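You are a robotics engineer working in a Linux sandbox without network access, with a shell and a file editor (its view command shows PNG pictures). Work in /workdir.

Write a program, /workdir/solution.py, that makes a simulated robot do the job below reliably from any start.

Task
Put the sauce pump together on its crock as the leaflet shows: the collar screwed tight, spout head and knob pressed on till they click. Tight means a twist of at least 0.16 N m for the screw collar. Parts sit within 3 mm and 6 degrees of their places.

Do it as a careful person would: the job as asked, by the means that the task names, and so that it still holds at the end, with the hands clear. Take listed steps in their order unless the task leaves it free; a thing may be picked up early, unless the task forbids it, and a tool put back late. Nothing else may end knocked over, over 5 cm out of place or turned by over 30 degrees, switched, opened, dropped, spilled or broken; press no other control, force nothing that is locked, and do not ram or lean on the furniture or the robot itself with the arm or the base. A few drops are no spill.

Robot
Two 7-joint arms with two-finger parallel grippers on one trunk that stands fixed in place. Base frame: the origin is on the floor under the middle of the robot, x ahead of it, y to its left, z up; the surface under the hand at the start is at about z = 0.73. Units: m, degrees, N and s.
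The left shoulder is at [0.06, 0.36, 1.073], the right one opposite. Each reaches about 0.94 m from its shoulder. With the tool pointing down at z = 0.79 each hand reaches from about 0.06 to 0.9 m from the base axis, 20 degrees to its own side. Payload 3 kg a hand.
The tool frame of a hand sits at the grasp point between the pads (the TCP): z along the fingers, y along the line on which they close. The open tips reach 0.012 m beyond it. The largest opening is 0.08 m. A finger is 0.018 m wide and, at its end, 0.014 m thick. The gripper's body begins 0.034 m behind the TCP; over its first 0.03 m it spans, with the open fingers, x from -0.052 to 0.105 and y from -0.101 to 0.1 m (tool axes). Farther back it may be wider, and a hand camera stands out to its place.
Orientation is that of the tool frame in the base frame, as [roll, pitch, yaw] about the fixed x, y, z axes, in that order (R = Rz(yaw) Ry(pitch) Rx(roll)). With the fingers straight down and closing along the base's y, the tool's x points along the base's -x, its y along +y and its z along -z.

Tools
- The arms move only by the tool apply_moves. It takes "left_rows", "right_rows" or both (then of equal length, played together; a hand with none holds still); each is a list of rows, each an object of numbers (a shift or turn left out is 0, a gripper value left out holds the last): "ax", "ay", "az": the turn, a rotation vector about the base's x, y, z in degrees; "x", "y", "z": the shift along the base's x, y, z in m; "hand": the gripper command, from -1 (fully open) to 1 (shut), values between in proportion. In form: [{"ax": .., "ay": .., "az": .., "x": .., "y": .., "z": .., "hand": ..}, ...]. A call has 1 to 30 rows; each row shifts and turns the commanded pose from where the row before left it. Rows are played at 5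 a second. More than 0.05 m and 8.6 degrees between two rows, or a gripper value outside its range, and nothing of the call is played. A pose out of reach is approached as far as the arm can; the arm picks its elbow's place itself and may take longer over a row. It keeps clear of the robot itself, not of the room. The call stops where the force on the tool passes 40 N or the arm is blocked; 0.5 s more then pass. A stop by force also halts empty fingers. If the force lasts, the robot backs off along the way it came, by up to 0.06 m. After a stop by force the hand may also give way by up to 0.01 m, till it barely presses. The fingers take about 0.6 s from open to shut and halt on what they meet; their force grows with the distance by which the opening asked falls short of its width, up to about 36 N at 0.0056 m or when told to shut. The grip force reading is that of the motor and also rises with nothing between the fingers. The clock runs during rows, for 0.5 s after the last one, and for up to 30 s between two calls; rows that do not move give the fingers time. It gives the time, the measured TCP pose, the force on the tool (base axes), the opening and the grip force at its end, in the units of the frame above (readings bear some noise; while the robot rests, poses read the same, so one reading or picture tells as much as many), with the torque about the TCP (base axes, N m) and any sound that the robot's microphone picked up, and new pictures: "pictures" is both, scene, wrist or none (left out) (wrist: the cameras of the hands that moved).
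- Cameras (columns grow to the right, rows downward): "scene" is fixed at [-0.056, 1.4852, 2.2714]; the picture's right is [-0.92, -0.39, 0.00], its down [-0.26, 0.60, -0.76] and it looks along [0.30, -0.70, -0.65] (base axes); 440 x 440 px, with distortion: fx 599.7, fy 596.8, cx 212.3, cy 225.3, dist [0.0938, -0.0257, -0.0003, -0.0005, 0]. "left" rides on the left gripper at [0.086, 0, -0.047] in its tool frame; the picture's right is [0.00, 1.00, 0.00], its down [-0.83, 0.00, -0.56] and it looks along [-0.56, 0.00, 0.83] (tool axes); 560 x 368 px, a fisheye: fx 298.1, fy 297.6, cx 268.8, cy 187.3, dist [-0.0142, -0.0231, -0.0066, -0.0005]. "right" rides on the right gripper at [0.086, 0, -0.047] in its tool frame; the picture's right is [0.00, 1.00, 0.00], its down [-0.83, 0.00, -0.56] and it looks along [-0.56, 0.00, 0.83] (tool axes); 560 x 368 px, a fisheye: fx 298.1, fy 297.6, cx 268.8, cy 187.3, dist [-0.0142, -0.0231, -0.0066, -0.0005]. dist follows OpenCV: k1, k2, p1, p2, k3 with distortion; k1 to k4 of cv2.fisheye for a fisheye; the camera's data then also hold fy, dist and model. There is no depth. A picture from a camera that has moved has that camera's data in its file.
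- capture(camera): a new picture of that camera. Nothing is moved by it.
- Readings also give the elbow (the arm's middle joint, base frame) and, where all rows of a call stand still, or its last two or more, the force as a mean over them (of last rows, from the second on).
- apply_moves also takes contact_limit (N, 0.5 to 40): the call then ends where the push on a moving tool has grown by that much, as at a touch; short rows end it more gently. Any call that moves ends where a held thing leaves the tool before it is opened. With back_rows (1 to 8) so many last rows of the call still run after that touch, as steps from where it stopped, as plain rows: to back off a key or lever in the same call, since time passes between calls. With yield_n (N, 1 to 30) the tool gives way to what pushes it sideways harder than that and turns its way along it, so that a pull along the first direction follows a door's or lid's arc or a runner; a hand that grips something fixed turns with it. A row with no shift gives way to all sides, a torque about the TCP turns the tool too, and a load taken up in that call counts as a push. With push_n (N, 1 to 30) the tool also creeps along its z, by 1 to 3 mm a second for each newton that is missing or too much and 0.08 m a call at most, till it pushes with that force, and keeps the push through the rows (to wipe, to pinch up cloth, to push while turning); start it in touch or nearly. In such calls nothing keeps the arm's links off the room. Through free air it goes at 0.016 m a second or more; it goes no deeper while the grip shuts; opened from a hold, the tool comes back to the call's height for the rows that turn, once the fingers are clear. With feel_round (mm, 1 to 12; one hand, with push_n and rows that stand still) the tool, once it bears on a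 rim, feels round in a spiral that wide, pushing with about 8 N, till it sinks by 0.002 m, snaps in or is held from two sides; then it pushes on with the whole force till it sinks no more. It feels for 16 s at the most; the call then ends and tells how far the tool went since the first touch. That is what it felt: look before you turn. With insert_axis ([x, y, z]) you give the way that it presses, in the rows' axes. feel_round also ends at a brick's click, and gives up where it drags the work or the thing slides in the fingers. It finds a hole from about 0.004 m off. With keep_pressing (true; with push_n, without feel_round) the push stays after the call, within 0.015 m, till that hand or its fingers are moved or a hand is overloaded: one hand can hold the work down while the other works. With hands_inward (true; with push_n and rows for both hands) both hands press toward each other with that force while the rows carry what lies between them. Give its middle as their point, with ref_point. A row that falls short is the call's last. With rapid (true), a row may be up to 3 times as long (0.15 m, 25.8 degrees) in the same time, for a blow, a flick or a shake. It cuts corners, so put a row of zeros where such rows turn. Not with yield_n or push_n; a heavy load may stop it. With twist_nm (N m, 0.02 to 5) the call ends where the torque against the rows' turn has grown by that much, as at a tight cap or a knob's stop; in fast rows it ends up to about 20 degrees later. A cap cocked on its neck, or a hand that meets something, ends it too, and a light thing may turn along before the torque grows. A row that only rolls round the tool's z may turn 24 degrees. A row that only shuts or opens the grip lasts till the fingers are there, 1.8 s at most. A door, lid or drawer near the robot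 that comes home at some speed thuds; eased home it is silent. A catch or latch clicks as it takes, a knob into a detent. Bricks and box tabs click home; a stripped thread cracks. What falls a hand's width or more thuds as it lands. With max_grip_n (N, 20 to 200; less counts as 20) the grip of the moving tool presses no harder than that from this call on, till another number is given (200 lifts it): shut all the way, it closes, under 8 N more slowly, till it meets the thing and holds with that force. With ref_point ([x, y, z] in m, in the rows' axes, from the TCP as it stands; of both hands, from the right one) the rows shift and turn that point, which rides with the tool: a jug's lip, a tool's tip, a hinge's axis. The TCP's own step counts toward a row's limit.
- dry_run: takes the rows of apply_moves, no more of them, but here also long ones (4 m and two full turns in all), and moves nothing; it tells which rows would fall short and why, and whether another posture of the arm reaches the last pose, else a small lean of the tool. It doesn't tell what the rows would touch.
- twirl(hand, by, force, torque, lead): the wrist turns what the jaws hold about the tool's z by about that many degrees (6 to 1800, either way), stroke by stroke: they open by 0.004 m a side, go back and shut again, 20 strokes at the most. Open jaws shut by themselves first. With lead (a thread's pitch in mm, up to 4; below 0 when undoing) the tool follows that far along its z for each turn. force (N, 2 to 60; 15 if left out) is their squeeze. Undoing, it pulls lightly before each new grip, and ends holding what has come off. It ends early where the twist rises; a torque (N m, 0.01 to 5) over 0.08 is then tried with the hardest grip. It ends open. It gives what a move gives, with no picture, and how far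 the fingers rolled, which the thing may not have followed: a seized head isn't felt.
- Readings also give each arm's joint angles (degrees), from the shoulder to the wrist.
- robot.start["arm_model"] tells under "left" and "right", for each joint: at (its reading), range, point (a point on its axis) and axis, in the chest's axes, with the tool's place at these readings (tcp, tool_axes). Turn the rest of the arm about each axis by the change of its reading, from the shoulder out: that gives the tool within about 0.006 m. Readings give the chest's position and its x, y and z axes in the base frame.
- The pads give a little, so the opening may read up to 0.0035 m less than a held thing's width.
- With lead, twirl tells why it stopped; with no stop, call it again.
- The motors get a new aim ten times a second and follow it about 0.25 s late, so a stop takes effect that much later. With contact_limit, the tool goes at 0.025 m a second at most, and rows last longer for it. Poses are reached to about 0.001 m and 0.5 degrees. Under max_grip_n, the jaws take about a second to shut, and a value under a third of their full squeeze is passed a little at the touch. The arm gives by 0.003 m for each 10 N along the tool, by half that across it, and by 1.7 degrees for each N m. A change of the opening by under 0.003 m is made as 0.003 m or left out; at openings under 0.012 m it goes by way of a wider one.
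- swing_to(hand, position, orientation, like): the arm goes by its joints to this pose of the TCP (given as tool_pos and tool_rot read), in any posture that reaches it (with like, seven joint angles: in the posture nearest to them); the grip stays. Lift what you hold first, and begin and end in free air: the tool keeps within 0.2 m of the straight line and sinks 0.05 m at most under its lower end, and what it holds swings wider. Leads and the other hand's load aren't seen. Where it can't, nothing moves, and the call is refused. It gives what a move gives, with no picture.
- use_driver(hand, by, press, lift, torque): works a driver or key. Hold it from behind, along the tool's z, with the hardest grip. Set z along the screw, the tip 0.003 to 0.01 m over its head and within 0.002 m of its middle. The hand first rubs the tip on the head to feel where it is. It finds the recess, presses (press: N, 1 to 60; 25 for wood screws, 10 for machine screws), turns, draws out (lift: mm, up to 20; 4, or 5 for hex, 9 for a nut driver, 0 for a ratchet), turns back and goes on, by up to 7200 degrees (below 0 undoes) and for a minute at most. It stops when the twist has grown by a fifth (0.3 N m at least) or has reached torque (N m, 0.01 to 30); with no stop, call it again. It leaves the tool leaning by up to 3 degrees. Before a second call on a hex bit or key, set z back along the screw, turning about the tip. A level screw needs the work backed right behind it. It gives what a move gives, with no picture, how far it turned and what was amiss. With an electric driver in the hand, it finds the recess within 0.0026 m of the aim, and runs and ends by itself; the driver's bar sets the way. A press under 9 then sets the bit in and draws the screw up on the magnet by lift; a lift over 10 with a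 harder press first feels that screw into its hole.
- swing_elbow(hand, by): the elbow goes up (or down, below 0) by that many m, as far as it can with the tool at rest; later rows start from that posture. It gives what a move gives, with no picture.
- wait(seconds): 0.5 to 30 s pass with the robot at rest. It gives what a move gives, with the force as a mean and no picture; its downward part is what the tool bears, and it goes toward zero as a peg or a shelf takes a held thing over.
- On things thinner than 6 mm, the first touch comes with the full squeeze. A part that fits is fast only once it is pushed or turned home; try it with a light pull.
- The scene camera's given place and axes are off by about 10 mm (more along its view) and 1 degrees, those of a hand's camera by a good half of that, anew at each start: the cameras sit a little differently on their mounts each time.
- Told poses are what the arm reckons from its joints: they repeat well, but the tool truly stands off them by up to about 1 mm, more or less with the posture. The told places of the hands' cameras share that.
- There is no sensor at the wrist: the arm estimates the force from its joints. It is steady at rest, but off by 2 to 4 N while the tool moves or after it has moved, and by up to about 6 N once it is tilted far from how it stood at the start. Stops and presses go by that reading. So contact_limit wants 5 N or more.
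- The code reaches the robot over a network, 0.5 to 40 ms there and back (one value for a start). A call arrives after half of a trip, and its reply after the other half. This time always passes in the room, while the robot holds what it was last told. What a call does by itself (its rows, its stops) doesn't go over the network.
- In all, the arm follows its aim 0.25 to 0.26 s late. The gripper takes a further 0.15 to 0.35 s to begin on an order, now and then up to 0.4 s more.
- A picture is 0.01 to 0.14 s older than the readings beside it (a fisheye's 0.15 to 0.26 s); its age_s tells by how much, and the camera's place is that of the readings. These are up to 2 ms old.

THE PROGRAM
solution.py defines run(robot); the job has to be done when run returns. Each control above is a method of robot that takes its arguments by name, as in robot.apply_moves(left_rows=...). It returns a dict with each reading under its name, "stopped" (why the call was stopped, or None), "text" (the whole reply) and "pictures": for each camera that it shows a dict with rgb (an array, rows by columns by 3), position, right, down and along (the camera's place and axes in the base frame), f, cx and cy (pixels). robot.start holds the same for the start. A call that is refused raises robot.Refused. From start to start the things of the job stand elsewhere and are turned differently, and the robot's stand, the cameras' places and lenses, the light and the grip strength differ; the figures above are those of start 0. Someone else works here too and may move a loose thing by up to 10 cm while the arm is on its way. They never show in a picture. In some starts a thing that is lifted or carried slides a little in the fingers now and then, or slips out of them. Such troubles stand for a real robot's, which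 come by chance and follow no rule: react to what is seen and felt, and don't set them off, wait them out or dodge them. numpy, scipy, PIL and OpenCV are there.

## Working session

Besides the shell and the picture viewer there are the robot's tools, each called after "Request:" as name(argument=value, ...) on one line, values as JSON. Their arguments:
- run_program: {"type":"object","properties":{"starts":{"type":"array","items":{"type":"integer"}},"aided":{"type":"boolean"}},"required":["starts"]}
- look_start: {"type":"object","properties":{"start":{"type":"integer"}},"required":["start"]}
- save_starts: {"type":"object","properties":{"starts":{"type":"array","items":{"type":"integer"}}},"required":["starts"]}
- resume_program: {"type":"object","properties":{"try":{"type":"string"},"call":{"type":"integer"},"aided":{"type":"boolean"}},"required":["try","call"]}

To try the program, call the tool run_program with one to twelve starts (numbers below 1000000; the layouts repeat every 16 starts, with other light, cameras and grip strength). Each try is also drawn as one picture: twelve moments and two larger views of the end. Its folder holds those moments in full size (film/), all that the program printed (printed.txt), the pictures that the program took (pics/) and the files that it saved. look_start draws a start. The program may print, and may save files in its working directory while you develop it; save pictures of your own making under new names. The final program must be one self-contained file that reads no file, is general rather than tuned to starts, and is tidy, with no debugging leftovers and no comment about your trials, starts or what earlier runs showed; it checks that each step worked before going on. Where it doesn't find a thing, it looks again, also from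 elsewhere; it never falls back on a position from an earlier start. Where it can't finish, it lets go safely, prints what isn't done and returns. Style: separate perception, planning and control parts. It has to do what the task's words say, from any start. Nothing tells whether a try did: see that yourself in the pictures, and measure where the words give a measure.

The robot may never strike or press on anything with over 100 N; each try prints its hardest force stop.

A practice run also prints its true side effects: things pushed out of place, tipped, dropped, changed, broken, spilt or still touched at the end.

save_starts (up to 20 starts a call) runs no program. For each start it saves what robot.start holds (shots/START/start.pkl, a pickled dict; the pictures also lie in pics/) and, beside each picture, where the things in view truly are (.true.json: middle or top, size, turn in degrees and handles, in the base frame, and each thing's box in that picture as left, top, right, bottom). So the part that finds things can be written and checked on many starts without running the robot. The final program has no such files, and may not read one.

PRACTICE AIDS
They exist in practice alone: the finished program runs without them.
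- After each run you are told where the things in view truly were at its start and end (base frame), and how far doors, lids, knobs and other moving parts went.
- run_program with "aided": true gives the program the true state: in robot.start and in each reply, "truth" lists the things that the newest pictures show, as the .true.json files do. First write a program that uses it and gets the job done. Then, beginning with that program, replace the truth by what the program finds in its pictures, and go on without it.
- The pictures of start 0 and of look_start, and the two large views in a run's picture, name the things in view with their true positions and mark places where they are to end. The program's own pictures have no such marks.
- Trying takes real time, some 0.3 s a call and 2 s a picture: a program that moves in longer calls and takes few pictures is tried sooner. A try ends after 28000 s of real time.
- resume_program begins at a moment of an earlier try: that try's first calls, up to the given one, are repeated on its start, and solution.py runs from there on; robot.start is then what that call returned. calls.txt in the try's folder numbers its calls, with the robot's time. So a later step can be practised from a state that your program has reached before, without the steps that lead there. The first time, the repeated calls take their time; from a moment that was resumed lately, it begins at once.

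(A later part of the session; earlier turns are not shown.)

```bash
cd /workdir && ls -la . src dev && cat build.sh && wc -l src/* && cat src/a_head.py src/b_shapes.py
```

```text
.:
total 120
drwxr-xr-x 10 agent agent  4096 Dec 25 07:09 .
drwxr-xr-x 22 root  root   4096 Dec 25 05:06 ..
drwxr-xr-x  2 agent agent  4096 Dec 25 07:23 __pycache__
-rwxr-xr-x  1 agent agent   227 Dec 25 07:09 build.sh
drwxr-xr-x  2 agent agent  4096 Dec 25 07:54 dev
drwxr-xr-x  2 agent agent  4096 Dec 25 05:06 pics
drwxr-xr-x 33 agent agent  4096 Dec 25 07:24 runs
drwxr-xr-x 18 agent agent  4096 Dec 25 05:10 shots
-rw-r--r--  1 agent agent 76273 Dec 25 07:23 solution.py
drwxr-xr-x  2 agent agent  4096 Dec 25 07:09 src
drwxr-xr-x  3 agent agent  4096 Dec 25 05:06 start0
drwxr-xr-x  2 agent agent  4096 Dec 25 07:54 view

dev:
total 208
drwxr-xr-x  2 agent agent 4096 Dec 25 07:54 .
drwxr-xr-x 10 agent agent 4096 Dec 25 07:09 ..
-rw-r--r--  1 agent agent 2360 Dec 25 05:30 base.py
-rw-r--r--  1 agent agent  520 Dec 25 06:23 cal.py
-rw-r--r--  1 agent agent  573 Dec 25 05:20 cam.py
-rw-r--r--  1 agent agent  448 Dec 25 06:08 chk.py
-rw-r--r--  1 agent agent 2366 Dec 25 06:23 dims.py
-rw-r--r--  1 agent agent  919 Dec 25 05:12 e1.py
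-rw-r--r--  1 agent agent  887 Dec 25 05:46 e10.py
-rw-r--r--  1 agent agent 1324 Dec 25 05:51 e11.py
-rw-r--r--  1 agent agent 1736 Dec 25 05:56 e12.py
-rw-r--r--  1 agent agent 1855 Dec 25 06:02 e13.py
-rw-r--r--  1 agent agent 1555 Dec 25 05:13 e2.py
-rw-r--r--  1 agent agent 1798 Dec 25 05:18 e3.py
-rw-r--r--  1 agent agent  817 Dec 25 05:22 e4.py
-rw-r--r--  1 agent agent 1873 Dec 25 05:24 e5.py
-rw-r--r--  1 agent agent  544 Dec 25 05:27 e6.py
-rw-r--r--  1 agent agent  661 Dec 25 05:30 e7.py
-rw-r--r--  1 agent agent  802 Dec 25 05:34 e8.py
-rw-r--r--  1 agent agent  898 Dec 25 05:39 e9.py
-rw-r--r--  1 agent agent  318 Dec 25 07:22 ed.py
-rw-r--r--  1 agent agent  822 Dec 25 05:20 handov.py
-rw-r--r--  1 agent agent 1016 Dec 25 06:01 lay.py
-rw-r--r--  1 agent agent 3184 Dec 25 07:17 lib.py
-rw-r--r--  1 agent agent 5043 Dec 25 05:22 meas.py
-rw-r--r--  1 agent agent  703 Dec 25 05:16 mont.py
-rw-r--r--  1 agent agent 3645 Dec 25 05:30 q.py
-rw-r--r--  1 agent agent  354 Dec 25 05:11 sheet.py
-rw-r--r--  1 agent agent  370 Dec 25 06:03 sv.py
-rw-r--r--  1 agent agent  755 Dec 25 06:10 t1.py
-rw-r--r--  1 agent agent  427 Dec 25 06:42 t10.py
-rw-r--r--  1 agent agent  627 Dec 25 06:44 t11.py
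-rw-r--r--  1 agent agent  812 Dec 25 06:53 t12.py
-rw-r--r--  1 agent agent 1124 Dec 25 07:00 t13.py
-rw-r--r--  1 agent agent  590 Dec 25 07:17 t14.py
-rw-r--r--  1 agent agent  618 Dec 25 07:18 t15.py
-rw-r--r--  1 agent agent 1125 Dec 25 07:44 t16.py
-rw-r--r--  1 agent agent  960 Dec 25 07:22 t17.py
-rw-r--r--  1 agent agent  436 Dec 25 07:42 t18.py
-rw-r--r--  1 agent agent 1296 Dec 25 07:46 t19.py
-rw-r--r--  1 agent agent 1118 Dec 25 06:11 t2.py
-rw-r--r--  1 agent agent 1769 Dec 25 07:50 t20.py
-rw-r--r--  1 agent agent  599 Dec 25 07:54 t21.py
-rw-r--r--  1 agent agent 1561 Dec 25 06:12 t3.py
-rw-r--r--  1 agent agent 1046 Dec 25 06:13 t4.py
-rw-r--r--  1 agent agent 1081 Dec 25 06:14 t5.py
-rw-r--r--  1 agent agent  997 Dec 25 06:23 t6.py
-rw-r--r--  1 agent agent  737 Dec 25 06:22 t7.py
-rw-r--r--  1 agent agent  330 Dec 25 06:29 t8.py
-rw-r--r--  1 agent agent  636 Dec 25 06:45 t9.py
-rw-r--r--  1 agent agent  726 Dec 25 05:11 table.py

src:
total 100
drwxr-xr-x  2 agent agent  4096 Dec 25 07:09 .
drwxr-xr-x 10 agent agent  4096 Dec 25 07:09 ..
-rw-r--r--  1 agent agent   887 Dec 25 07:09 a_head.py
-rw-r--r--  1 agent agent 10125 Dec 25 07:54 b_shapes.py
-rw-r--r--  1 agent agent 14512 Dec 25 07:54 c_perc.py
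-rw-r--r--  1 agent agent 15089 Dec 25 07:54 d_find.py
-rw-r--r--  1 agent agent 16489 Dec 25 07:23 e_plan.py
-rw-r--r--  1 agent agent 19202 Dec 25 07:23 f_ctrl.py
-rw-r--r--  1 agent agent  3365 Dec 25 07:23 y_dev.py
#!/bin/bash
# usage: build.sh dev|final
cd /workdir
if [ "$1" = final ]; then cat src/[a-x]_*.py | grep -v '# DEV$' > solution.py; else cat src/[a-y]_*.py > solution.py; fi
python -m py_compile solution.py && wc -l solution.py
   35 src/a_head.py
  213 src/b_shapes.py
  269 src/c_perc.py
  275 src/d_find.py
  333 src/e_plan.py
  414 src/f_ctrl.py
   64 src/y_dev.py
 1603 total
"""Puts the sauce pump together on its crock.

The file has four parts: the shapes of the pump's parts, perception (finding and measuring them in
the wrist pictures), planning (grasps that are in reach and clear of other things) and control
(arm motions and the assembly steps). Units are metres, degrees and newtons, in the base frame.
"""
import copy
import itertools
from dataclasses import dataclass, field, replace

import cv2
import numpy as np
from scipy import ndimage
from scipy.spatial.transform import Rotation

TABLE = 0.73
UP = np.array([0.0, 0.0, 1.0])


def turn(axis, degrees):
    return Rotation.from_euler(axis, degrees, degrees=True).as_matrix()


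def unit(v):
    return v / (np.linalg.norm(v, axis=-1, keepdims=True) + 1e-12)


def heading(v):
    return float(np.degrees(np.arctan2(v[1], v[0])))


def wrap(degrees):
    return (degrees + 180.0) % 360.0 - 180.0


# ======================================================================================
# Shapes of the parts, each in its own frame: z along its axis, from its underside
# ======================================================================================

@dataclass(frozen=True)
class Shape:
    """A body of revolution, with an optional dome or spout (along x)."""
    name: str
    tubes: tuple = ()       # (inner radius, outer radius, bottom, top)
    dome: tuple = None      # ellipsoid: (radius, height of the middle, half height)
    spout: tuple = None     # (radius, (x, z) of the root, (x, z) of the bend)
    tint: tuple = (-0.08, 0.14)     # range of how much redder than the table it looks
    play: float = 0.001     # how far off the middle of the part below it can sit in the pump
    fallen: tuple = None    # on its side: (lean from upright, height of its underside's middle)
    marks: tuple = None     # (points, tangents) of edges that stand in for the outline

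    @property
    def hull(self):
        """Cylinders (radius, bottom, top) that together enclose the body of revolution."""
        pieces = [tube[1:] for tube in self.tubes]
        if self.dome:
            radius, middle, half = self.dome
            pieces.append((radius, middle - half, middle + half))
        return pieces

    @property
    def radius(self):
        return max(piece[0] for piece in self.hull)

    @property
    def height(self):
        return max(piece[2] for piece in self.hull)

    def hides(self, eye, points, skin=0.0004):
        """Tells for each point whether the tubes lie between it and the eye."""
        ray = eye - points
        a = ray[:, 0] ** 2 + ray[:, 1] ** 2 + 1e-12
        b = points[:, 0] * ray[:, 0] + points[:, 1] * ray[:, 1]
        c = points[:, 0] ** 2 + points[:, 1] ** 2
        rise = np.where(np.abs(ray[:, 2]) < 1e-9, 1e-9, ray[:, 2])
        hidden = np.zeros(len(points), bool)
        for inner, outer, bottom, top in self.tubes:
            t0, t1 = (bottom + skin - points[:, 2]) / rise, (top - skin - points[:, 2]) / rise
            square = b * b - a * (c - (outer - skin) ** 2)
            root = np.sqrt(np.maximum(square, 0.0))
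            enter = np.maximum(np.maximum(np.minimum(t0, t1), (-b - root) / a), 0.0)
            leave = np.minimum(np.minimum(np.maximum(t0, t1), (-b + root) / a), 1.0)
            widest = np.maximum(c + enter * (2 * b + a * enter), c + leave * (2 * b + a * leave))
            hidden |= (square > 0) & (leave > enter) & ((inner == 0) | (widest > (inner + skin) ** 2))
        return hidden

    def outline(self, eye, step, round_only=False):
        """Points and tangents of the edges seen from the eye, about a step apart."""
        if self.marks:
            self.__dict__['_ids'] = np.zeros(len(self.marks[0]), int)  # DEV
            return self.marks
        curves = []
        for inner, outer, bottom, top in self.tubes:
            rims = [(outer, bottom), (outer, top)] + [(inner, bottom), (inner, top)] * (inner > 0)
            curves += [_circle(z * UP, np.diag([r, r, 0.0])[:2], step) for r, z in rims if self._is_rim(r, z)]
            curves += _flanks(bottom * UP, top * UP, outer, eye, step)
        if self.dome:
            curves.append(_dome_edge(*self.dome, eye, step))
        if self.spout and not round_only:
            radius, root, bend = self.spout
            curves += _flanks(np.insert(root, 1, 0.0), np.insert(bend, 1, 0.0), radius, eye, step)
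        self.__dict__['_ids'] = np.concatenate([np.full(len(c[0]), i) for i, c in enumerate(curves)])  # DEV
        points, tangents = (np.concatenate(column) for column in zip(*curves))
        seen = ~self.hides(eye, points)
        self.__dict__['_ids'] = self._ids[seen]  # DEV
        return points[seen], tangents[seen]

    def _is_rim(self, r, z, near=0.0003):
        """Tells whether the profile has an outward corner at this radius and height."""
        if self.dome and abs(z - self.dome[1]) < near:
            return False
        corners = itertools.product((r - near, r + near), (z - near, z + near))
        return sum(any(a < x < b and c < y < d for a, b, c, d in self.tubes) for x, y in corners) == 1


def _circle(centre, axes, step):
    count = int(np.clip(2 * np.pi * np.linalg.norm(axes[0]) / step, 8, 120))
    angle = np.linspace(0, 2 * np.pi, count, endpoint=False)
    cos, sin = np.cos(angle)[:, None], np.sin(angle)[:, None]
    return centre + cos * axes[0] + sin * axes[1], unit(cos * axes[1] - sin * axes[0])


def ring(middle, radius, normal):
    first = unit(np.cross(normal, [0.6, 0.64, 0.48]))
    return _circle(middle, radius * np.array([first, np.cross(normal, first)]), 0.004)[0]


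def _flanks(start, end, radius, eye, step):
    """The two straight silhouette lines of a cylinder."""
    along = unit(end - start)
    across = eye - start - along * np.dot(eye - start, along)
    distance = max(np.linalg.norm(across), 1e-6)
    seen_length = np.linalg.norm(end - start) * distance / np.linalg.norm(eye - (start + end) / 2)
    count = int(round(seen_length / step)) if distance > 1.2 * radius else 0
    cos = min(radius / distance, 1.0)
    spine = start + (end - start) * ((np.arange(count) + 0.5) / max(count, 1))[:, None]
    front, side = across / distance, np.cross(along, across / distance)
    return [(spine + radius * (cos * front + sign * np.sqrt(1 - cos ** 2) * side), np.tile(along, (count, 1)))
            for sign in (-1, 1)]


def _dome_edge(radius, middle, half, eye, step):
    scale = np.array([radius, radius, half])
    sight = (eye - middle * UP) / scale
    distance = np.linalg.norm(sight)
    first = unit(np.cross(sight, UP + 1e-4))
    axes = np.array([first, np.cross(sight / distance, first)]) * np.sqrt(1 - distance ** -2) * scale
    return _circle(middle * UP + sight / distance ** 2 * scale, axes, step)


CROCK = Shape("crock", tubes=((0.047, 0.053, 0.008, 0.105), (0.0, 0.053, 0.0045, 0.008)), tint=(0.08, 0.35))
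LID = Shape("lid", tubes=((0.017, 0.0538, 0.0082, 0.0092), (0.017, 0.020, 0.0092, 0.0275),
                          (0.043, 0.0455, 0.0, 0.0082)), play=0.0017)
BARREL = Shape("barrel", tubes=((0.0136, 0.016, 0.001, 0.1118), (0.0136, 0.0195, 0.1118, 0.113),
                                (0.0136, 0.016, 0.113, 0.127)), tint=(-0.04, 0.20), fallen=(88.2, 0.016))
BALL = Shape("ball", dome=(0.009, 0.009, 0.009))
SPRING = Shape("spring", tubes=((0.0108, 0.0125, 0.0, 0.060),), fallen=(90.0, 0.0125))
PLUNGER = Shape("plunger", tubes=((0.0, 0.0125, 0.0015, 0.015), (0.0, 0.006, 0.015, 0.076),
                                  (0.0, 0.0044, 0.076, 0.088)), play=0.0014, fallen=(96.5, 0.0145))
COLLAR = Shape("collar", tubes=((0.0063, 0.0247, 0.0013, 0.0348),), play=0.0007, fallen=(90.0, 0.025))
HEAD = Shape("spout head", tubes=((0.0, 0.017, 0.0, 0.026), (0.0, 0.0045, 0.026, 0.034)),
             spout=(0.0045, (0.019, 0.021), (0.078, 0.015)))
KNOB = Shape("knob", tubes=((0.0, 0.0195, 0.0, 0.014),), dome=(0.0195, 0.014, 0.006), tint=(0.15, 0.80))
SHAPES = (COLLAR, KNOB, BARREL, LID, HEAD, PLUNGER, SPRING, BALL)    # the most distinct first


@dataclass
class Body:
    """A part at a pose."""
    shape: Shape
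    pos: np.ndarray
    rot: np.ndarray = field(default_factory=lambda: np.eye(3))

    @property
    def axis(self):
        return self.rot[:, 2]

    @property
    def lean(self):
        return float(np.degrees(np.arccos(np.clip(self.axis[2], -1.0, 1.0))))

    @property
    def lies(self):
        return self.lean > 60

    @property
    def middle(self):
        return self.at(self.shape.height / 2)

    @property
    def top(self):
        return self.surface()[:, 2].max()

    def at(self, height):
        return self.pos + height * self.axis

    def local(self, points):
        return (points - self.pos) @ self.rot

    def outline(self, eye, step, round_only=False):
        points, tangents = self.shape.outline(self.local(eye), step, round_only)
        return self.pos + points @ self.rot.T, tangents @ self.rot.T

    def hides(self, eye, points):
        return self.shape.hides(self.local(eye), self.local(points))

    def shifted(self, shift):
        return Body(self.shape, self.pos + shift, self.rot)

    def spun(self, degrees):
        return self.turned(turn("z", degrees), self.middle)

    def turned(self, rotation, pivot):
        return Body(self.shape, pivot + rotation @ (self.pos - pivot), rotation @ self.rot)

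    def cylinders(self):
        """Cylinders (start, end, radius) that together enclose the body."""
        pieces = [(self.at(bottom), self.at(top), radius) for radius, bottom, top in self.shape.hull]
        if self.shape.spout:
            radius, root, bend = self.shape.spout
            ends = [self.pos + self.rot @ [x, 0.0, z] for x, z in (root, np.add(bend, [radius, 0.0]))]
            pieces.append((*ends, radius))
        return pieces

    def contains(self, points, margin):
        inside = np.zeros(points.shape[:-1], bool)
        for start, end, radius in self.cylinders():
            length, offsets = np.linalg.norm(end - start), points - (start + end) / 2
            along = offsets @ (end - start) / length
            inside |= (np.abs(along) < length / 2 + margin) & ((offsets ** 2).sum(-1) - along ** 2 < (radius + margin) ** 2)
        return inside

    def beads(self):
        """Discs (middle, radius, normal) strung along the axis and the spout, to stand in for the volume."""
        return [(middle, radius, unit(end - start)) for start, end, radius in self.cylinders()
                for middle in np.linspace(start, end, 2 + int(np.linalg.norm(end - start) / 0.004))]

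    def surface(self):
        """Points on the body's outside, a few millimetres apart."""
        return np.concatenate([ring(*bead) for bead in self.beads()])


def on_table(shape, place, degrees=0.0, lying=False):
    """A part that stands or lies with its middle over a place."""
    lean, lift = shape.fallen if lying else (0.0, 0.0)
    body = Body(shape, (TABLE + lift) * UP, turn("ZY", [degrees, lean]))
    return body.shifted((place - body.middle) * [1, 1, 0])
```

```bash
cd /workdir && cat src/c_perc.py
```

```text
# ======================================================================================
# Perception
# ======================================================================================

PAD_MIDDLE = np.array([0.0, 0.0, 0.005])


def finger_boxes(opening):
    """The two fingers as boxes ((x0, x1), (y0, y1), (z0, z1)) in the tool frame."""
    half = opening / 2
    sizes = ((0.009, 0.015, -0.010, 0.012), (0.010, 0.022, -0.020, -0.010), (0.011, 0.027, -0.034, -0.020))
    return [((-x, x), (sign * half, sign * (half + thick)), (z0, z1))
            for sign in (-1, 1) for x, thick, z0, z1 in sizes]


@dataclass
class Mount:
    """How a wrist camera truly sits: shift and turn (radians) from its told place, in its own axes."""
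    error: np.ndarray = field(default_factory=lambda: np.zeros(6))
    spread: np.ndarray = field(default_factory=lambda: np.array([0.005] * 3 + [0.015] * 3))
    table_hue: np.ndarray = None


class View:
    """One wrist picture, with its camera and the edge field that the shapes are matched against."""

    def __init__(self, picture, mount, tool_pos, tool_rot, opening, load=None):
        self.mount, self.tool_pos, self.tool_rot, self.opening, self.load = mount, tool_pos, tool_rot, opening, load
        self.told_eye = np.array(picture["position"], float)
        self.told_axes = Rotation.from_matrix([picture[k] for k in ("right", "down", "along")]).as_matrix()
        self.focal = np.array([picture["f"], picture["fy"]], np.float32)
        self.centre = np.array([picture["cx"], picture["cy"]], np.float32)
        self.lens = [float(k) for k in picture["dist"]]
        self.rgb = cv2.GaussianBlur(np.asarray(picture["rgb"], np.float32), (0, 0), 0.8)
        self.tone = np.sqrt(self.rgb + 4)
        red, green, blue = np.log(cv2.GaussianBlur(self.rgb, (0, 0), 0.8) + 8).transpose(2, 0, 1)
        self.hue = np.dstack([green - (red + blue) / 2, red - blue])
        gx, gy = (cv2.Scharr(self.tone, -1, *order) / 32 for order in ((1, 0), (0, 1)))
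        xx, yy, xy = (cv2.GaussianBlur(p.sum(2), (0, 0), 0.6) for p in (gx * gx, gy * gy, gx * gy))
        self.faint = max(0.10, 2.5 * float(np.sqrt(np.percentile(xx + yy, 30))))
        self.directions = np.dstack([xx - yy, 2 * xy]) / (xx + yy + self.faint ** 2)[..., None]
        self.update()

    def update(self):
        """Takes over the mount's present calibration."""
        self.eye = self.told_eye + self.mount.error[:3] @ self.told_axes
        self.axes = Rotation.from_rotvec(self.mount.error[3:]).as_matrix().T @ self.told_axes
        rows, columns = np.indices(self.rgb.shape[:2])
        usable = (np.hypot(columns - self.centre[0], rows - self.centre[1]) < 280) & (rows < 335)
        usable = np.pad(usable[2:-2, 2:-2], 2).astype(np.uint8)
        margin = 0.001 + self.mount.spread[:3].max()
        for box in finger_boxes(self.opening):
            corners = itertools.product(*[(min(side) - margin, max(side) + margin) for side in box])
            self.blank(usable, self.tool_pos + np.array(list(corners)) @ self.tool_rot.T)
        self.usable = usable * cv2.erode(self.clear_of([self.load] if self.load else []), np.ones((5, 5)))

    def blank(self, mask, points):
        cv2.fillConvexPoly(mask, cv2.convexHull(np.round(self.project(points)).astype(np.int32)), 0)

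    def clear_of(self, bodies):
        """A mask of the pixels that none of the bodies covers."""
        mask = np.ones(self.rgb.shape[:2], np.uint8)
        for start, end, radius in itertools.chain.from_iterable(body.cylinders() for body in bodies):
            self.blank(mask, np.vstack([ring(middle, radius, unit(end - start)) for middle in np.linspace(start, end, 4)]))
        return mask

    def project(self, points):
        q = (points - self.eye.astype(points.dtype)) @ self.axes.T.astype(points.dtype)
        r = np.hypot(q[..., 0], q[..., 1]) + 1e-9
        angle = np.minimum(np.arctan2(r, q[..., 2]), 1.3)
        a2, (k1, k2, k3, k4) = angle * angle, self.lens
        scale = angle * (1 + a2 * (k1 + a2 * (k2 + a2 * (k3 + a2 * k4)))) / r
        return q[..., :2] * scale[..., None] * self.focal + self.centre

    def rays(self, pixels):
        flat = cv2.fisheye.undistortPoints(((pixels - self.centre) / self.focal)[None], np.eye(3), np.array(self.lens))[0]
        return unit(np.insert(flat, 2, 1.0, axis=1)) @ self.axes

    def unmasked(self):
        """The same view with the fingers and what they hold left in."""
        view = copy.copy(self)
        view.usable = np.pad(np.ones_like(self.usable)[2:-2, 2:-2], 2)
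        return view

    def slopes(self, points, normals):
        """How many pixels each point moves along its normal for a metre along each of the base's axes."""
        pixels = self.project(points)
        return np.stack([((self.project(points + 1e-5 * e) - pixels) * normals).sum(1) / 1e-5 for e in np.eye(3)], 1)

    def edges_of(self, body, pixels_apart, round_only=False, hiders=()):
        """The body's visible edge points, with their pixels and their normals in the picture."""
        step = pixels_apart * np.linalg.norm(body.middle - self.eye) / self.focal[0]
        points, tangents = body.outline(self.eye, step, round_only)
        self._ids = body.shape._ids  # DEV
        for other in hiders:
            if other is not body:
                seen = ~other.hides(self.eye, points)
                points, tangents = points[seen], tangents[seen]
                self._ids = self._ids[seen]  # DEV
        pixels = self.project(points)
        along = unit(self.project(points + 1e-4 * tangents) - pixels)
        return points, pixels, along[:, ::-1] * [1, -1]

    def field(self, covered=()):
        """Edge directions and a weight for each pixel, without those that the given bodies cover."""
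        usable = self.usable * self.clear_of(covered)
        return np.dstack([self.directions, np.ones_like(usable)]) * usable[..., None]


def sample(image, pixels, mode=cv2.INTER_LINEAR):
    """The image's values at an array of pixels with two leading dimensions; zero outside."""
    return cv2.remap(image, np.ascontiguousarray(pixels, np.float32), None, mode)


def votes(body, views, fields, shifts, pixels_apart=3, round_only=False, hiders=()):
    """Per view and shift of the body: the edge points that the picture bears out, and those it can judge."""
    agreeing, judged = np.zeros((2, len(views), len(shifts)))
    for i, (view, edge_field) in enumerate(zip(views, fields)):
        points, _, normals = view.edges_of(body, pixels_apart, round_only, hiders)
        if len(points):
            seen = sample(edge_field, view.project((points + shifts[:, None]).astype(np.float32)))
            agreeing[i] = seen[..., 0] @ (normals[:, 0] ** 2 - normals[:, 1] ** 2)
            agreeing[i] += seen[..., 1] @ (2 * normals.prod(1))
            judged[i] = 0.92 * seen[..., 2].sum(1) + 0.08 * len(points)
    return agreeing, judged


def match(body, views, fields=None, shifts=np.zeros((1, 3)), **options):
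    """For each shift of the body, how well its edges agree with the pictures (0 to 1)."""
    agreeing, judged = votes(body, views, fields or [view.field() for view in views], shifts, **options)
    return agreeing.sum(0) / (judged.sum(0) + 1)


def scan(body, views, fields, area, slack=0.0, round_only=False, cell=0.003, tile=20):
    """Tries the body all over an area ((x0, x1), (y0, y1)); gives the best places with their scores."""
    body = body.shifted(-body.middle * [1, 1, 0])
    xs, ys = (np.arange(low, high, cell) for low, high in area)
    agreeing, judged = np.zeros((2, len(views), len(xs), len(ys)))
    for i, j in itertools.product(range(0, len(xs), tile), range(0, len(ys), tile)):
        grid = np.stack(np.meshgrid(xs[i:i + tile], ys[j:j + tile], 0.0, indexing="ij"), -1)[:, :, 0]
        middle = grid.mean((0, 1))
        counts = votes(body.shifted(middle), views, fields, grid.reshape(-1, 3) - middle, 6, round_only)
        for total, count in zip((agreeing, judged), counts):
            total[:, i:i + tile, j:j + tile] = count.reshape(len(views), *grid.shape[:2])
    if slack:
        width = 1 + 2 * round(slack / cell)
        agreeing = ndimage.uniform_filter(ndimage.maximum_filter(agreeing, (1, width, width)), (1, width, width))
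    score = agreeing.sum(0) / (judged.sum(0) + 1)
    peaks = np.argwhere(score == ndimage.maximum_filter(score, 7))
    peaks = sorted(peaks, key=lambda peak: -score[tuple(peak)])[:6]
    return [(score[i, j], body.shifted([xs[i], ys[j], 0.0])) for i, j in peaks]


def edge_offsets(view, body, reach, hiders):
    """Searches across the body's edges for the picture's; gives the points, normals and offsets found."""
    points, pixels, normals = view.edges_of(body, 3, hiders=hiders)
    if not len(points):
        return points, normals, np.zeros(0), 0
    steps = np.arange(-reach - 0.5, reach + 0.6, 0.25)
    lines = pixels[:, None] + steps[:, None] * normals[:, None]
    across, along = 0.6 * normals[:, None], 0.6 * normals[:, None, ::-1] * [1, -1]

    def change(offset):
        ahead, behind = (sample(view.tone, lines + s * offset, cv2.INTER_CUBIC) for s in (1, -1))
        return np.linalg.norm(ahead - behind, axis=2) / 1.2

    slope, skew = change(across), change(along)
    before, here, after = slope[:, :-2], slope[:, 1:-1], slope[:, 2:]
    merit = (here >= before) * (here > after) * (here > view.faint) * (here > 1.5 * skew[:, 1:-1])
    merit = merit * np.sqrt(here) * np.exp(-0.7 * (steps[1:-1] / reach) ** 2)
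    pick = (np.arange(len(points)), merit.argmax(1))
    bend = before[pick] - 2 * here[pick] + after[pick] - 1e-9
    offsets = steps[1:-1][pick[1]] + 0.125 * (before[pick] - after[pick]) / bend
    judged = sample(view.usable, lines, cv2.INTER_NEAREST).min(1) > 0
    found = judged & (merit[pick] > 0)
    view._ids = view._ids[found]  # DEV
    return points[found], normals[found], offsets[found], judged.sum()


def quality(body, views, hiders=()):
    """The share of the body's visible edges that lie sharply on edges of the pictures."""
    results = [edge_offsets(view, body, 2, hiders) for view in views]
    return sum(np.exp(-(r[2] / 1.1) ** 2).sum() for r in results) / (sum(r[3] for r in results) + 10)


def warmth(body, views, hiders=()):
    """How much redder than the table the body looks."""
    values = []
    for view in views:
        points = np.array([middle for middle, _, _ in body.beads()])
        points = points[~np.any([other.hides(view.eye, points) for other in hiders if other is not body]
                                + [np.zeros(len(points), bool)], 0)]
        if len(points):
            pixels = view.project(points)[None]
            seen = sample(view.usable, pixels, cv2.INTER_NEAREST) > 0
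            values.extend(sample(view.hue, pixels)[seen][:, 1] - view.mount.table_hue[1])
    return float(np.median(values)) if values else 0.0


@dataclass
class Unknown:
    """A body to be fitted, with how far it may shift and turn (radians) along the given axes."""
    body: Body
    spread: np.ndarray
    axes: np.ndarray = field(default_factory=lambda: np.eye(3))
    pivot: np.ndarray = None


def resting(body, lift=0.0003):
    """A body that may slide and spin on its support."""
    spin = 0.3 if body.shape.spout or body.lies else 1e-4
    return Unknown(body, np.array([0.02, 0.02, lift, 1e-4, 1e-4, spin]))


def fit(unknowns, views, reaches, hiders=(), calibrate=False):
    """Moves the bodies, and on request the cameras' mounts, till the edges lie on the pictures'."""
    mounts = list({id(view.mount): view.mount for view in views}.values()) if calibrate else []
    spread = np.concatenate([u.spread for u in unknowns] + [m.spread for m in mounts])
    hiders = [u.body for u in unknowns] + list(hiders)
    pivots = [u.body.pos.copy() if u.pivot is None else u.pivot.copy() for u in unknowns]
    moved = np.zeros(len(spread))
    for reach in reaches:
        blocks, offsets = [], []
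        for view, (i, unknown) in itertools.product(views, enumerate(unknowns)):
            points, normals, found, _ = edge_offsets(view, unknown.body, reach, hiders)
            slope = view.slopes(points, normals)
            block = np.zeros((len(points), len(spread)))
            block[:, 6 * i:6 * i + 6] = np.hstack([slope @ unknown.axes,
                                                   np.cross(points - pivots[i], slope) @ unknown.axes])
            for j, mount in enumerate(mounts, len(unknowns)):
                if mount is view.mount:
                    block[:, 6 * j:6 * j + 6] = -np.hstack([slope @ view.axes.T,
                                                            np.cross(points - view.eye, slope) @ view.axes.T])
            blocks.append(block)
            offsets.append(found)
        jacobian, offsets = np.vstack(blocks), np.concatenate(offsets)
        step = np.zeros(len(spread))
        for _ in range(4):
            weight = 0.5 / (1 + ((offsets - jacobian @ step) / max(0.5, reach / 3)) ** 2)
            information = (jacobian.T * weight) @ jacobian + np.diag(spread ** -2)
            step = np.linalg.solve(information, (jacobian.T * weight) @ offsets - moved / spread ** 2)
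        moved += step
        for unknown, pivot, change in zip(unknowns, pivots, step.reshape(-1, 6)):
            shift, rotation = unknown.axes @ change[:3], Rotation.from_rotvec(unknown.axes @ change[3:]).as_matrix()
            after = unknown.body.turned(rotation, pivot).shifted(shift)
            unknown.body.pos, unknown.body.rot = after.pos, after.rot
            pivot += shift
        for mount, change in zip(mounts, step.reshape(-1, 6)[len(unknowns):]):
            mount.error = mount.error + change
        for view in views if calibrate else ():
            view.update()
    return np.sqrt(np.diag(np.linalg.inv(information))).reshape(-1, 6)


def table_grid(area, cell):
    return np.stack(np.meshgrid(*(np.arange(low, high, cell) for low, high in area), TABLE, indexing="ij"), -1)[:, :, 0]


def learn_table_hue(mount, views):
    """The table's colour as this camera sees it: the commonest in the middle of the work area."""
    grid, hues = table_grid(((0.5, 0.8), (-0.22, 0.22)), 0.006), []
    for view in views:
        if view.mount is mount:
            pixels = view.project(grid)
            fair = (sample(view.usable, pixels, cv2.INTER_NEAREST) > 0) & (sample(view.rgb, pixels).max(2) < 248)
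            hues.append(sample(view.hue, pixels)[fair])
    mount.table_hue = np.median(np.vstack(hues), 0)
```

```bash
cd /workdir && cat src/d_find.py
```

```text
WORK_AREA = ((0.42, 0.94), (-0.44, 0.44))
CONE = Shape("cone", tubes=((0.017, 0.020, 0.015, 0.027), (0.053, 0.055, 0.0, 0.001)))
PRESENT = 0.40


def likeness(body, views, others=()):
    """How much the pictures look like this body at this pose: about 0.3 where it isn't, 0.7 where it is."""
    low, high = body.shape.tint
    tint = warmth(body, views, others)
    off_colour = max(low - tint, tint - high, 0.0)
    return (match(body, views, hiders=others)[0] + quality(body, views, others)) / 2 - 1.5 * off_colour


def columns(bodies):
    """Upright columns (x, y, radius, top) that stand on the table and together cover the bodies."""
    tops = {}
    for middle, radius, normal in itertools.chain.from_iterable(body.beads() for body in bodies):
        key = (round(middle[0], 3), round(middle[1], 3), radius)
        tops[key] = max(tops.get(key, 0.0), middle[2] + radius * np.hypot(*normal[:2]))
    return np.array([key + (top,) for key, top in tops.items()]).reshape(-1, 4)


def gap(points, solids):
    """How far each point is from the nearest of the columns; below zero inside."""
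    aside = np.hypot(points[:, :1] - solids[:, 0], points[:, 1:2] - solids[:, 1]) - solids[:, 2]
    above = points[:, 2:] - solids[:, 3]
    outside = np.hypot(np.maximum(aside, 0.0), np.maximum(above, 0.0))
    return (outside + np.minimum(np.maximum(aside, above), 0.0)).min(1, initial=1.0)


def find_part(shape, views, others, area, lying=False):
    """The likeliest pose of a part that stands or lies on the table, with its likeness."""
    fields, solids = [view.field(others) for view in views], columns(others)
    peaks = [peak for degrees in (range(0, 180, 5) if lying else [0])
             for peak in scan(on_table(shape, UP, degrees, lying), views, fields, area, round_only=True)]
    peaks = [body for _, body in sorted(peaks, key=lambda peak: -peak[0])[:12]]
    found = [(0.0, None)]
    for body in peaks + [body.spun(180) for body in peaks if lying]:
        if shape.spout:
            body = max((body.spun(a) for a in range(0, 360, 5)),
                       key=lambda spun: match(spun, views, fields, pixels_apart=6)[0])
        if lying:
            body = body.shifted(best_shift(body, views, others, 0.015, 0.002))
        fit([resting(body)], views, (3, 2, 1.5), others)
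        score = likeness(body, views, others)
        if shape is LID and measure_resting(Body(CONE, body.pos), views, others)[0] > score:
            continue
        if gap(body.middle[None], solids)[0] > 0.005:
            found.append((score, body))
    trace("cands", shape.name, lying, [round(float(s), 2) for s, _ in sorted(found, key=lambda f: -f[0])[:3]])  # DEV
    return max(found, key=lambda candidate: candidate[0])


def best_shift(body, views, hiders, radius, cell=0.0015):
    """The level shift within a radius that brings the body's edges best onto the pictures'."""
    steps = np.arange(-radius, radius + cell / 2, cell)
    shifts = np.array([[x, y, 0.0] for x in steps for y in steps])
    score = match(body, views, None, shifts, pixels_apart=5, hiders=hiders)
    return shifts[np.argmax(score - 0.03 * np.linalg.norm(shifts, axis=1) / radius)]


def measure_resting(body, views, others):
    """A closer measurement of a part on the table that is about where it was, with its likeness."""
    body = body.shifted(best_shift(body, views, others, 0.009))
    fit([resting(body, 0.0005)], views, (4, 3, 2, 1.5), others)
    return likeness(body, views, others), body


def portrait(body, view):
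    """The held part's edges just where this picture shows them, laid onto its surface."""
    view = view.unmasked()
    area = np.zeros_like(view.usable)
    cv2.fillConvexPoly(area, cv2.convexHull(np.round(view.project(body.surface())).astype(np.int32)), 1)
    grey = view.tone.mean(2)
    gx, gy = ((cv2.Scharr(grey, -1, *order) * 10).astype(np.int16) for order in ((1, 0), (0, 1)))
    ridges = cv2.Canny(gx, gy, 400 * view.faint, 600 * view.faint, L2gradient=True) > 0
    rows, columns = np.nonzero(ridges & (cv2.dilate(area, np.ones((7, 7))) * view.usable > 0))
    rows, columns = (index[::1 + len(index) // 900] for index in (rows, columns))
    rays = view.rays(np.stack([columns, rows], 1).astype(float))
    steps = view.eye + np.arange(0.04, 0.23, 0.001)[:, None, None] * rays
    hits, near = body.contains(steps, 0.0006), (steps - view.tool_pos) @ view.tool_rot
    fingers = np.any([np.all((near > np.min(box, 1) - 0.0005) & (near < np.max(box, 1) + 0.0005), -1)
                      for box in finger_boxes(view.opening + 0.003)], 0)
    first = (hits | fingers).argmax(0), np.arange(len(rays))
    angle = np.arctan2(*view.directions[rows, columns].T[::-1]) / 2
    tangents = np.stack([-np.sin(angle), np.cos(angle)], 1) @ view.axes[:2]
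    marks = body.local(steps[first][hits[first]]), (tangents @ body.rot)[hits[first]]
    points, normals, offsets, _ = edge_offsets(view, replace(body, shape=replace(body.shape, marks=marks)), 1, ())
    slopes = view.slopes(points, normals)
    points = points + slopes * (offsets / (slopes ** 2).sum(1))[:, None]
    return replace(body.shape, marks=(body.local(points), unit(np.cross(slopes, points - view.eye)) @ body.rot))


def measure_held(body, looks, view):
    """Measures a part between the fingers, which may have slid or swung there, with the share of edges found."""
    view = view.unmasked()
    pads, edge_field = view.tool_pos + view.tool_rot @ PAD_MIDDLE, [view.field()]
    slides = np.array([[x, 0.0, z] for x in np.arange(-10, 11) for z in np.arange(-6, 21)]) / 1000
    tries = [(1.0, replace(body, shape=looks))]
    for swing in range(-30, 31, 2) if looks.tubes else [0]:
        swung = tries[0][1].turned(view.tool_rot @ turn("y", swing) @ view.tool_rot.T, pads)
        score = match(swung, [view], edge_field, slides @ view.tool_rot.T)
        score -= 5 * np.linalg.norm(slides, axis=1) + 0.003 * abs(swing)
        tries.append((score.max(), swung.shifted(view.tool_rot @ slides[score.argmax()])))
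    results = []
    spread = [0.0005, 0.0002, 0.001, 0.002, 0.02, 0.03 if looks.spout else 1e-4]
    for _, found in sorted(tries, key=lambda attempt: -attempt[0])[:5]:
        found = found.shifted(0.0)
        fit([Unknown(found, np.array(spread), view.tool_rot, pads)], [view], (2, 1.5, 1.5))
        score = quality(found, [view])
        results.append((score - 10 * np.linalg.norm(found.pos - body.pos), score, replace(found, shape=body.shape)))
    return max(results, key=lambda result: result[0])[1:]


def find_label(crock, views, hiders, half_width=47.5):
    """The heading of the crock's dark label, and how clearly its side edges were seen."""
    angles = np.arange(0, 360, 0.5)
    normals = np.stack([np.cos(np.radians(angles)), np.sin(np.radians(angles)), 0 * angles], 1)
    heights = np.array([0.040, 0.044, 0.055, 0.072, 0.074, 0.026, 0.030, 0.084, 0.090])
    wall = crock.pos + (CROCK.radius + 0.0005) * normals + heights[:, None, None] * UP
    dark, steps, weights = np.zeros((3, len(angles)))
    for view in views:
        pixels = view.project(wall)
        seen = sample(view.usable, pixels, cv2.INTER_NEAREST) > 0
        for other in hiders:
            seen &= ~other.hides(view.eye, wall.reshape(-1, 3)).reshape(seen.shape)
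        facing = (unit(view.eye - wall[2]) * normals).sum(1)
        weight = np.clip(facing - 0.15, 0.0, 0.3) / 0.3 * ndimage.minimum_filter1d(seen.all(0), 9, mode="wrap")
        light = np.log(sample(view.rgb, pixels).mean(2) + 8)
        darkness = np.clip(light[5:].mean(0) - light[:5].mean(0), -0.2, 1.2)
        dark += weight * darkness
        steps += weight * 8 * ndimage.gaussian_filter1d(darkness, 3, order=1, mode="wrap")
        weights += weight
    half = int(2 * half_width)
    cover = ndimage.uniform_filter1d((dark - 0.3 * weights) / (weights + 0.2), 2 * half + 1, mode="wrap")
    steps = steps / np.maximum(weights, 1.0)
    edges = np.roll(steps, half) - np.roll(steps, -half)
    near = np.abs(wrap(angles - angles[cover.argmax()])) < 15
    best = np.argmax(np.where(near, edges, -np.inf))
    return float(wrap(angles[best])), float(edges[best])


class Clutter:
    """Where the table isn't bare, apart from the pump's parts. Such things are taken to be low at
    their edges and to rise inward, like the leaflets."""
    AREA, CELL, EDGE_HEIGHT = ((0.30, 1.16), (-0.62, 0.62)), 0.004, 0.035

    def __init__(self, views, bodies):
        grid = table_grid(self.AREA, self.CELL)
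        free = np.all([self.sees_through(views, bodies, grid + lift * UP) for lift in (0.0, 0.025)], 0)
        free = ndimage.binary_opening(free, iterations=2)
        free |= (gap(grid.reshape(-1, 3), columns(bodies)) < 0.016).reshape(free.shape)
        free |= ~ndimage.binary_opening(~free)
        self.room = ndimage.distance_transform_edt(free) * self.CELL
        free |= (np.cumsum(free, 0) == 0) & free.any(0)
        self.edge = (ndimage.distance_transform_edt(free) - ndimage.distance_transform_edt(~free)) * self.CELL

    @staticmethod
    def sees_through(views, bodies, grid):
        """Tells for each point whether bare table shows there in a fair share of the pictures."""
        bare, seen = np.zeros((2,) + grid.shape[:2])
        for view in views:
            pixels, light = view.project(grid), view.rgb.mean(2)
            visible = sample(view.field(bodies)[..., 2], pixels, cv2.INTER_NEAREST) > 0
            visible &= unit(view.eye - grid)[..., 2] > 0.45
            green = (np.abs(sample(view.hue, pixels) - view.mount.table_hue) < [0.04, 0.08]).all(2)
            bare += visible & green & (sample(light, pixels) > 0.4 * np.median(light))
            seen += visible
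        return bare >= np.maximum(1, 0.4 * seen)

    def lookup(self, values, points):
        cells = (points[:, :2] - [low for low, _ in self.AREA]) / self.CELL
        return ndimage.map_coordinates(values, cells.T, order=1, mode="nearest")

    def nearness(self, points):
        """How far the low points keep from the things, and how deep any point may lie in them."""
        edge, height = self.lookup(self.edge, points), points[:, 2] - TABLE
        depth = np.minimum(self.EDGE_HEIGHT - 1.5 * edge, 0.28) - height
        return edge[height < self.EDGE_HEIGHT].min(initial=1.0), depth[edge < 0].max(initial=0.0)


class Scene:
    """What is known of the table: the pump so far (crock first), the loose parts and the clutter."""

    def __init__(self):
        self.pump, self.loose, self.clutter, self.label = [], {}, None, 0.0

    def bodies(self, without=None):
        return [body for body in self.pump + list(self.loose.values()) if body.shape is not without]

    def fitted(self, shape):
        return next(body for body in self.pump if body.shape is shape)

    def whole_pump(self):
        """The round parts of the pump so far as one body."""
        crock = self.pump[0]
        tubes = [(inner, outer, bottom + body.pos[2] - crock.pos[2], top + body.pos[2] - crock.pos[2])
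                 for body in self.pump for inner, outer, bottom, top in body.shape.tubes]
        return Body(Shape("pump", tubes=tuple(tubes), tint=(-1.0, 1.0)), crock.pos)

    def calibrate(self, views, bodies, reaches):
        fit([resting(body) for body in bodies], views, reaches, calibrate=True)

    def first_calibration(self, views):
        """Finds the two most distinct parts with the cameras as told, and corrects the mounts by them."""
        landmarks = []
        for shape in (CROCK, COLLAR):
            fields = [view.field(landmarks) for view in views]
            landmarks.append(scan(Body(shape, TABLE * UP), views, fields, WORK_AREA, slack=0.009)[0][1])
        self.calibrate(views, landmarks, (12, 10, 8, 6, 4, 3, 2))
        self.pump = landmarks[:1]
        for mount in {id(view.mount): view.mount for view in views}.values():
            mount.spread = np.array([0.001] * 3 + [0.004] * 3)
            learn_table_hue(mount, views)
        for view in views:
            view.update()

    def take_stock(self, views, shapes):
        """Finds the pump and the given loose parts anew in pictures of the whole table."""
        first = not self.pump
        if first:
            self.first_calibration(views)
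        self.loose = {}
        self.find_pump(views, WORK_AREA)
        for shape in (shape for shape in SHAPES if shape in shapes):
            score, body = find_standing(shape, views, self.bodies())
            if score > PRESENT:
                self.loose[shape] = body
                if first:
                    self.calibrate(views, self.bodies(), (4, 3, 2, 1.5))
        if first:
            self.clutter = Clutter(views, self.bodies())

    def find_pump(self, views, area, hiders=()):
        """Searches an area for the pump and measures it; tells its likeness."""
        whole = self.whole_pump()
        _, found = scan(whole, views, [view.field(hiders) for view in views], area)[0]
        self.pump = [body.shifted(found.pos - whole.pos) for body in self.pump]
        return self.measure_pump(views, hiders)

    def measure_pump(self, views, hiders=()):
        """Measures the pump, which is about where it was, each part from the one below; tells its likeness."""
        hiders = list(hiders) + list(self.loose.values())
        whole = self.whole_pump()
        whole = whole.shifted(best_shift(whole, views, hiders, 0.009))
        fit([resting(whole, 0.0005)], views, (4, 3), hiders)
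        score = likeness(whole, views, hiders)
        if score > PRESENT:
            self.pump = [body.shifted((whole.pos - body.pos) * [1, 1, 0]) for body in self.pump]
            for i, body in enumerate(self.pump):
                shift = self.off_centre(body, views, hiders + self.pump[:i] + self.pump[i + 1:])
                self.pump[i:] = [upper.shifted(shift) for upper in self.pump[i:]]
        return score

    @staticmethod
    def off_centre(body, views, hiders):
        """How far a part of the pump sits off the middle, within its play; also measures a spout's heading."""
        found = body.shifted(best_shift(body, views, hiders, body.shape.play, body.shape.play / 3))
        spread = [0.0005, 0.0005, 0.0002, 1e-4, 1e-4, 0.1 if body.shape.spout else 1e-4]
        fit([Unknown(found, np.array(spread))], views, (3, 2, 1.5) if body.shape.spout else (1.5, 1.5), hiders)
        shift, body.rot = (found.pos - body.pos) * [1, 1, 0], found.rot
        return unit(shift) * min(np.linalg.norm(shift), body.shape.play)

    def measure_height(self, shape, views):
        """Measures how high a part of the pump sits, taking it to be centred on the one below."""
        body = self.fitted(shape)
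        others = [other for other in self.bodies() if other is not body]
        lifts = np.arange(-0.012, 0.0121, 0.0005)[:, None] * UP
        body.pos = body.pos + lifts[match(body, views, None, lifts, hiders=others).argmax()]
        lifted = body.shifted(0.0)
        fit([Unknown(lifted, np.array([0.0005, 0.0005, 0.003, 1e-4, 1e-4, 1e-4]))], views, (2, 1.5), others)
        body.pos[2] = lifted.pos[2]
        return body.pos[2]
```

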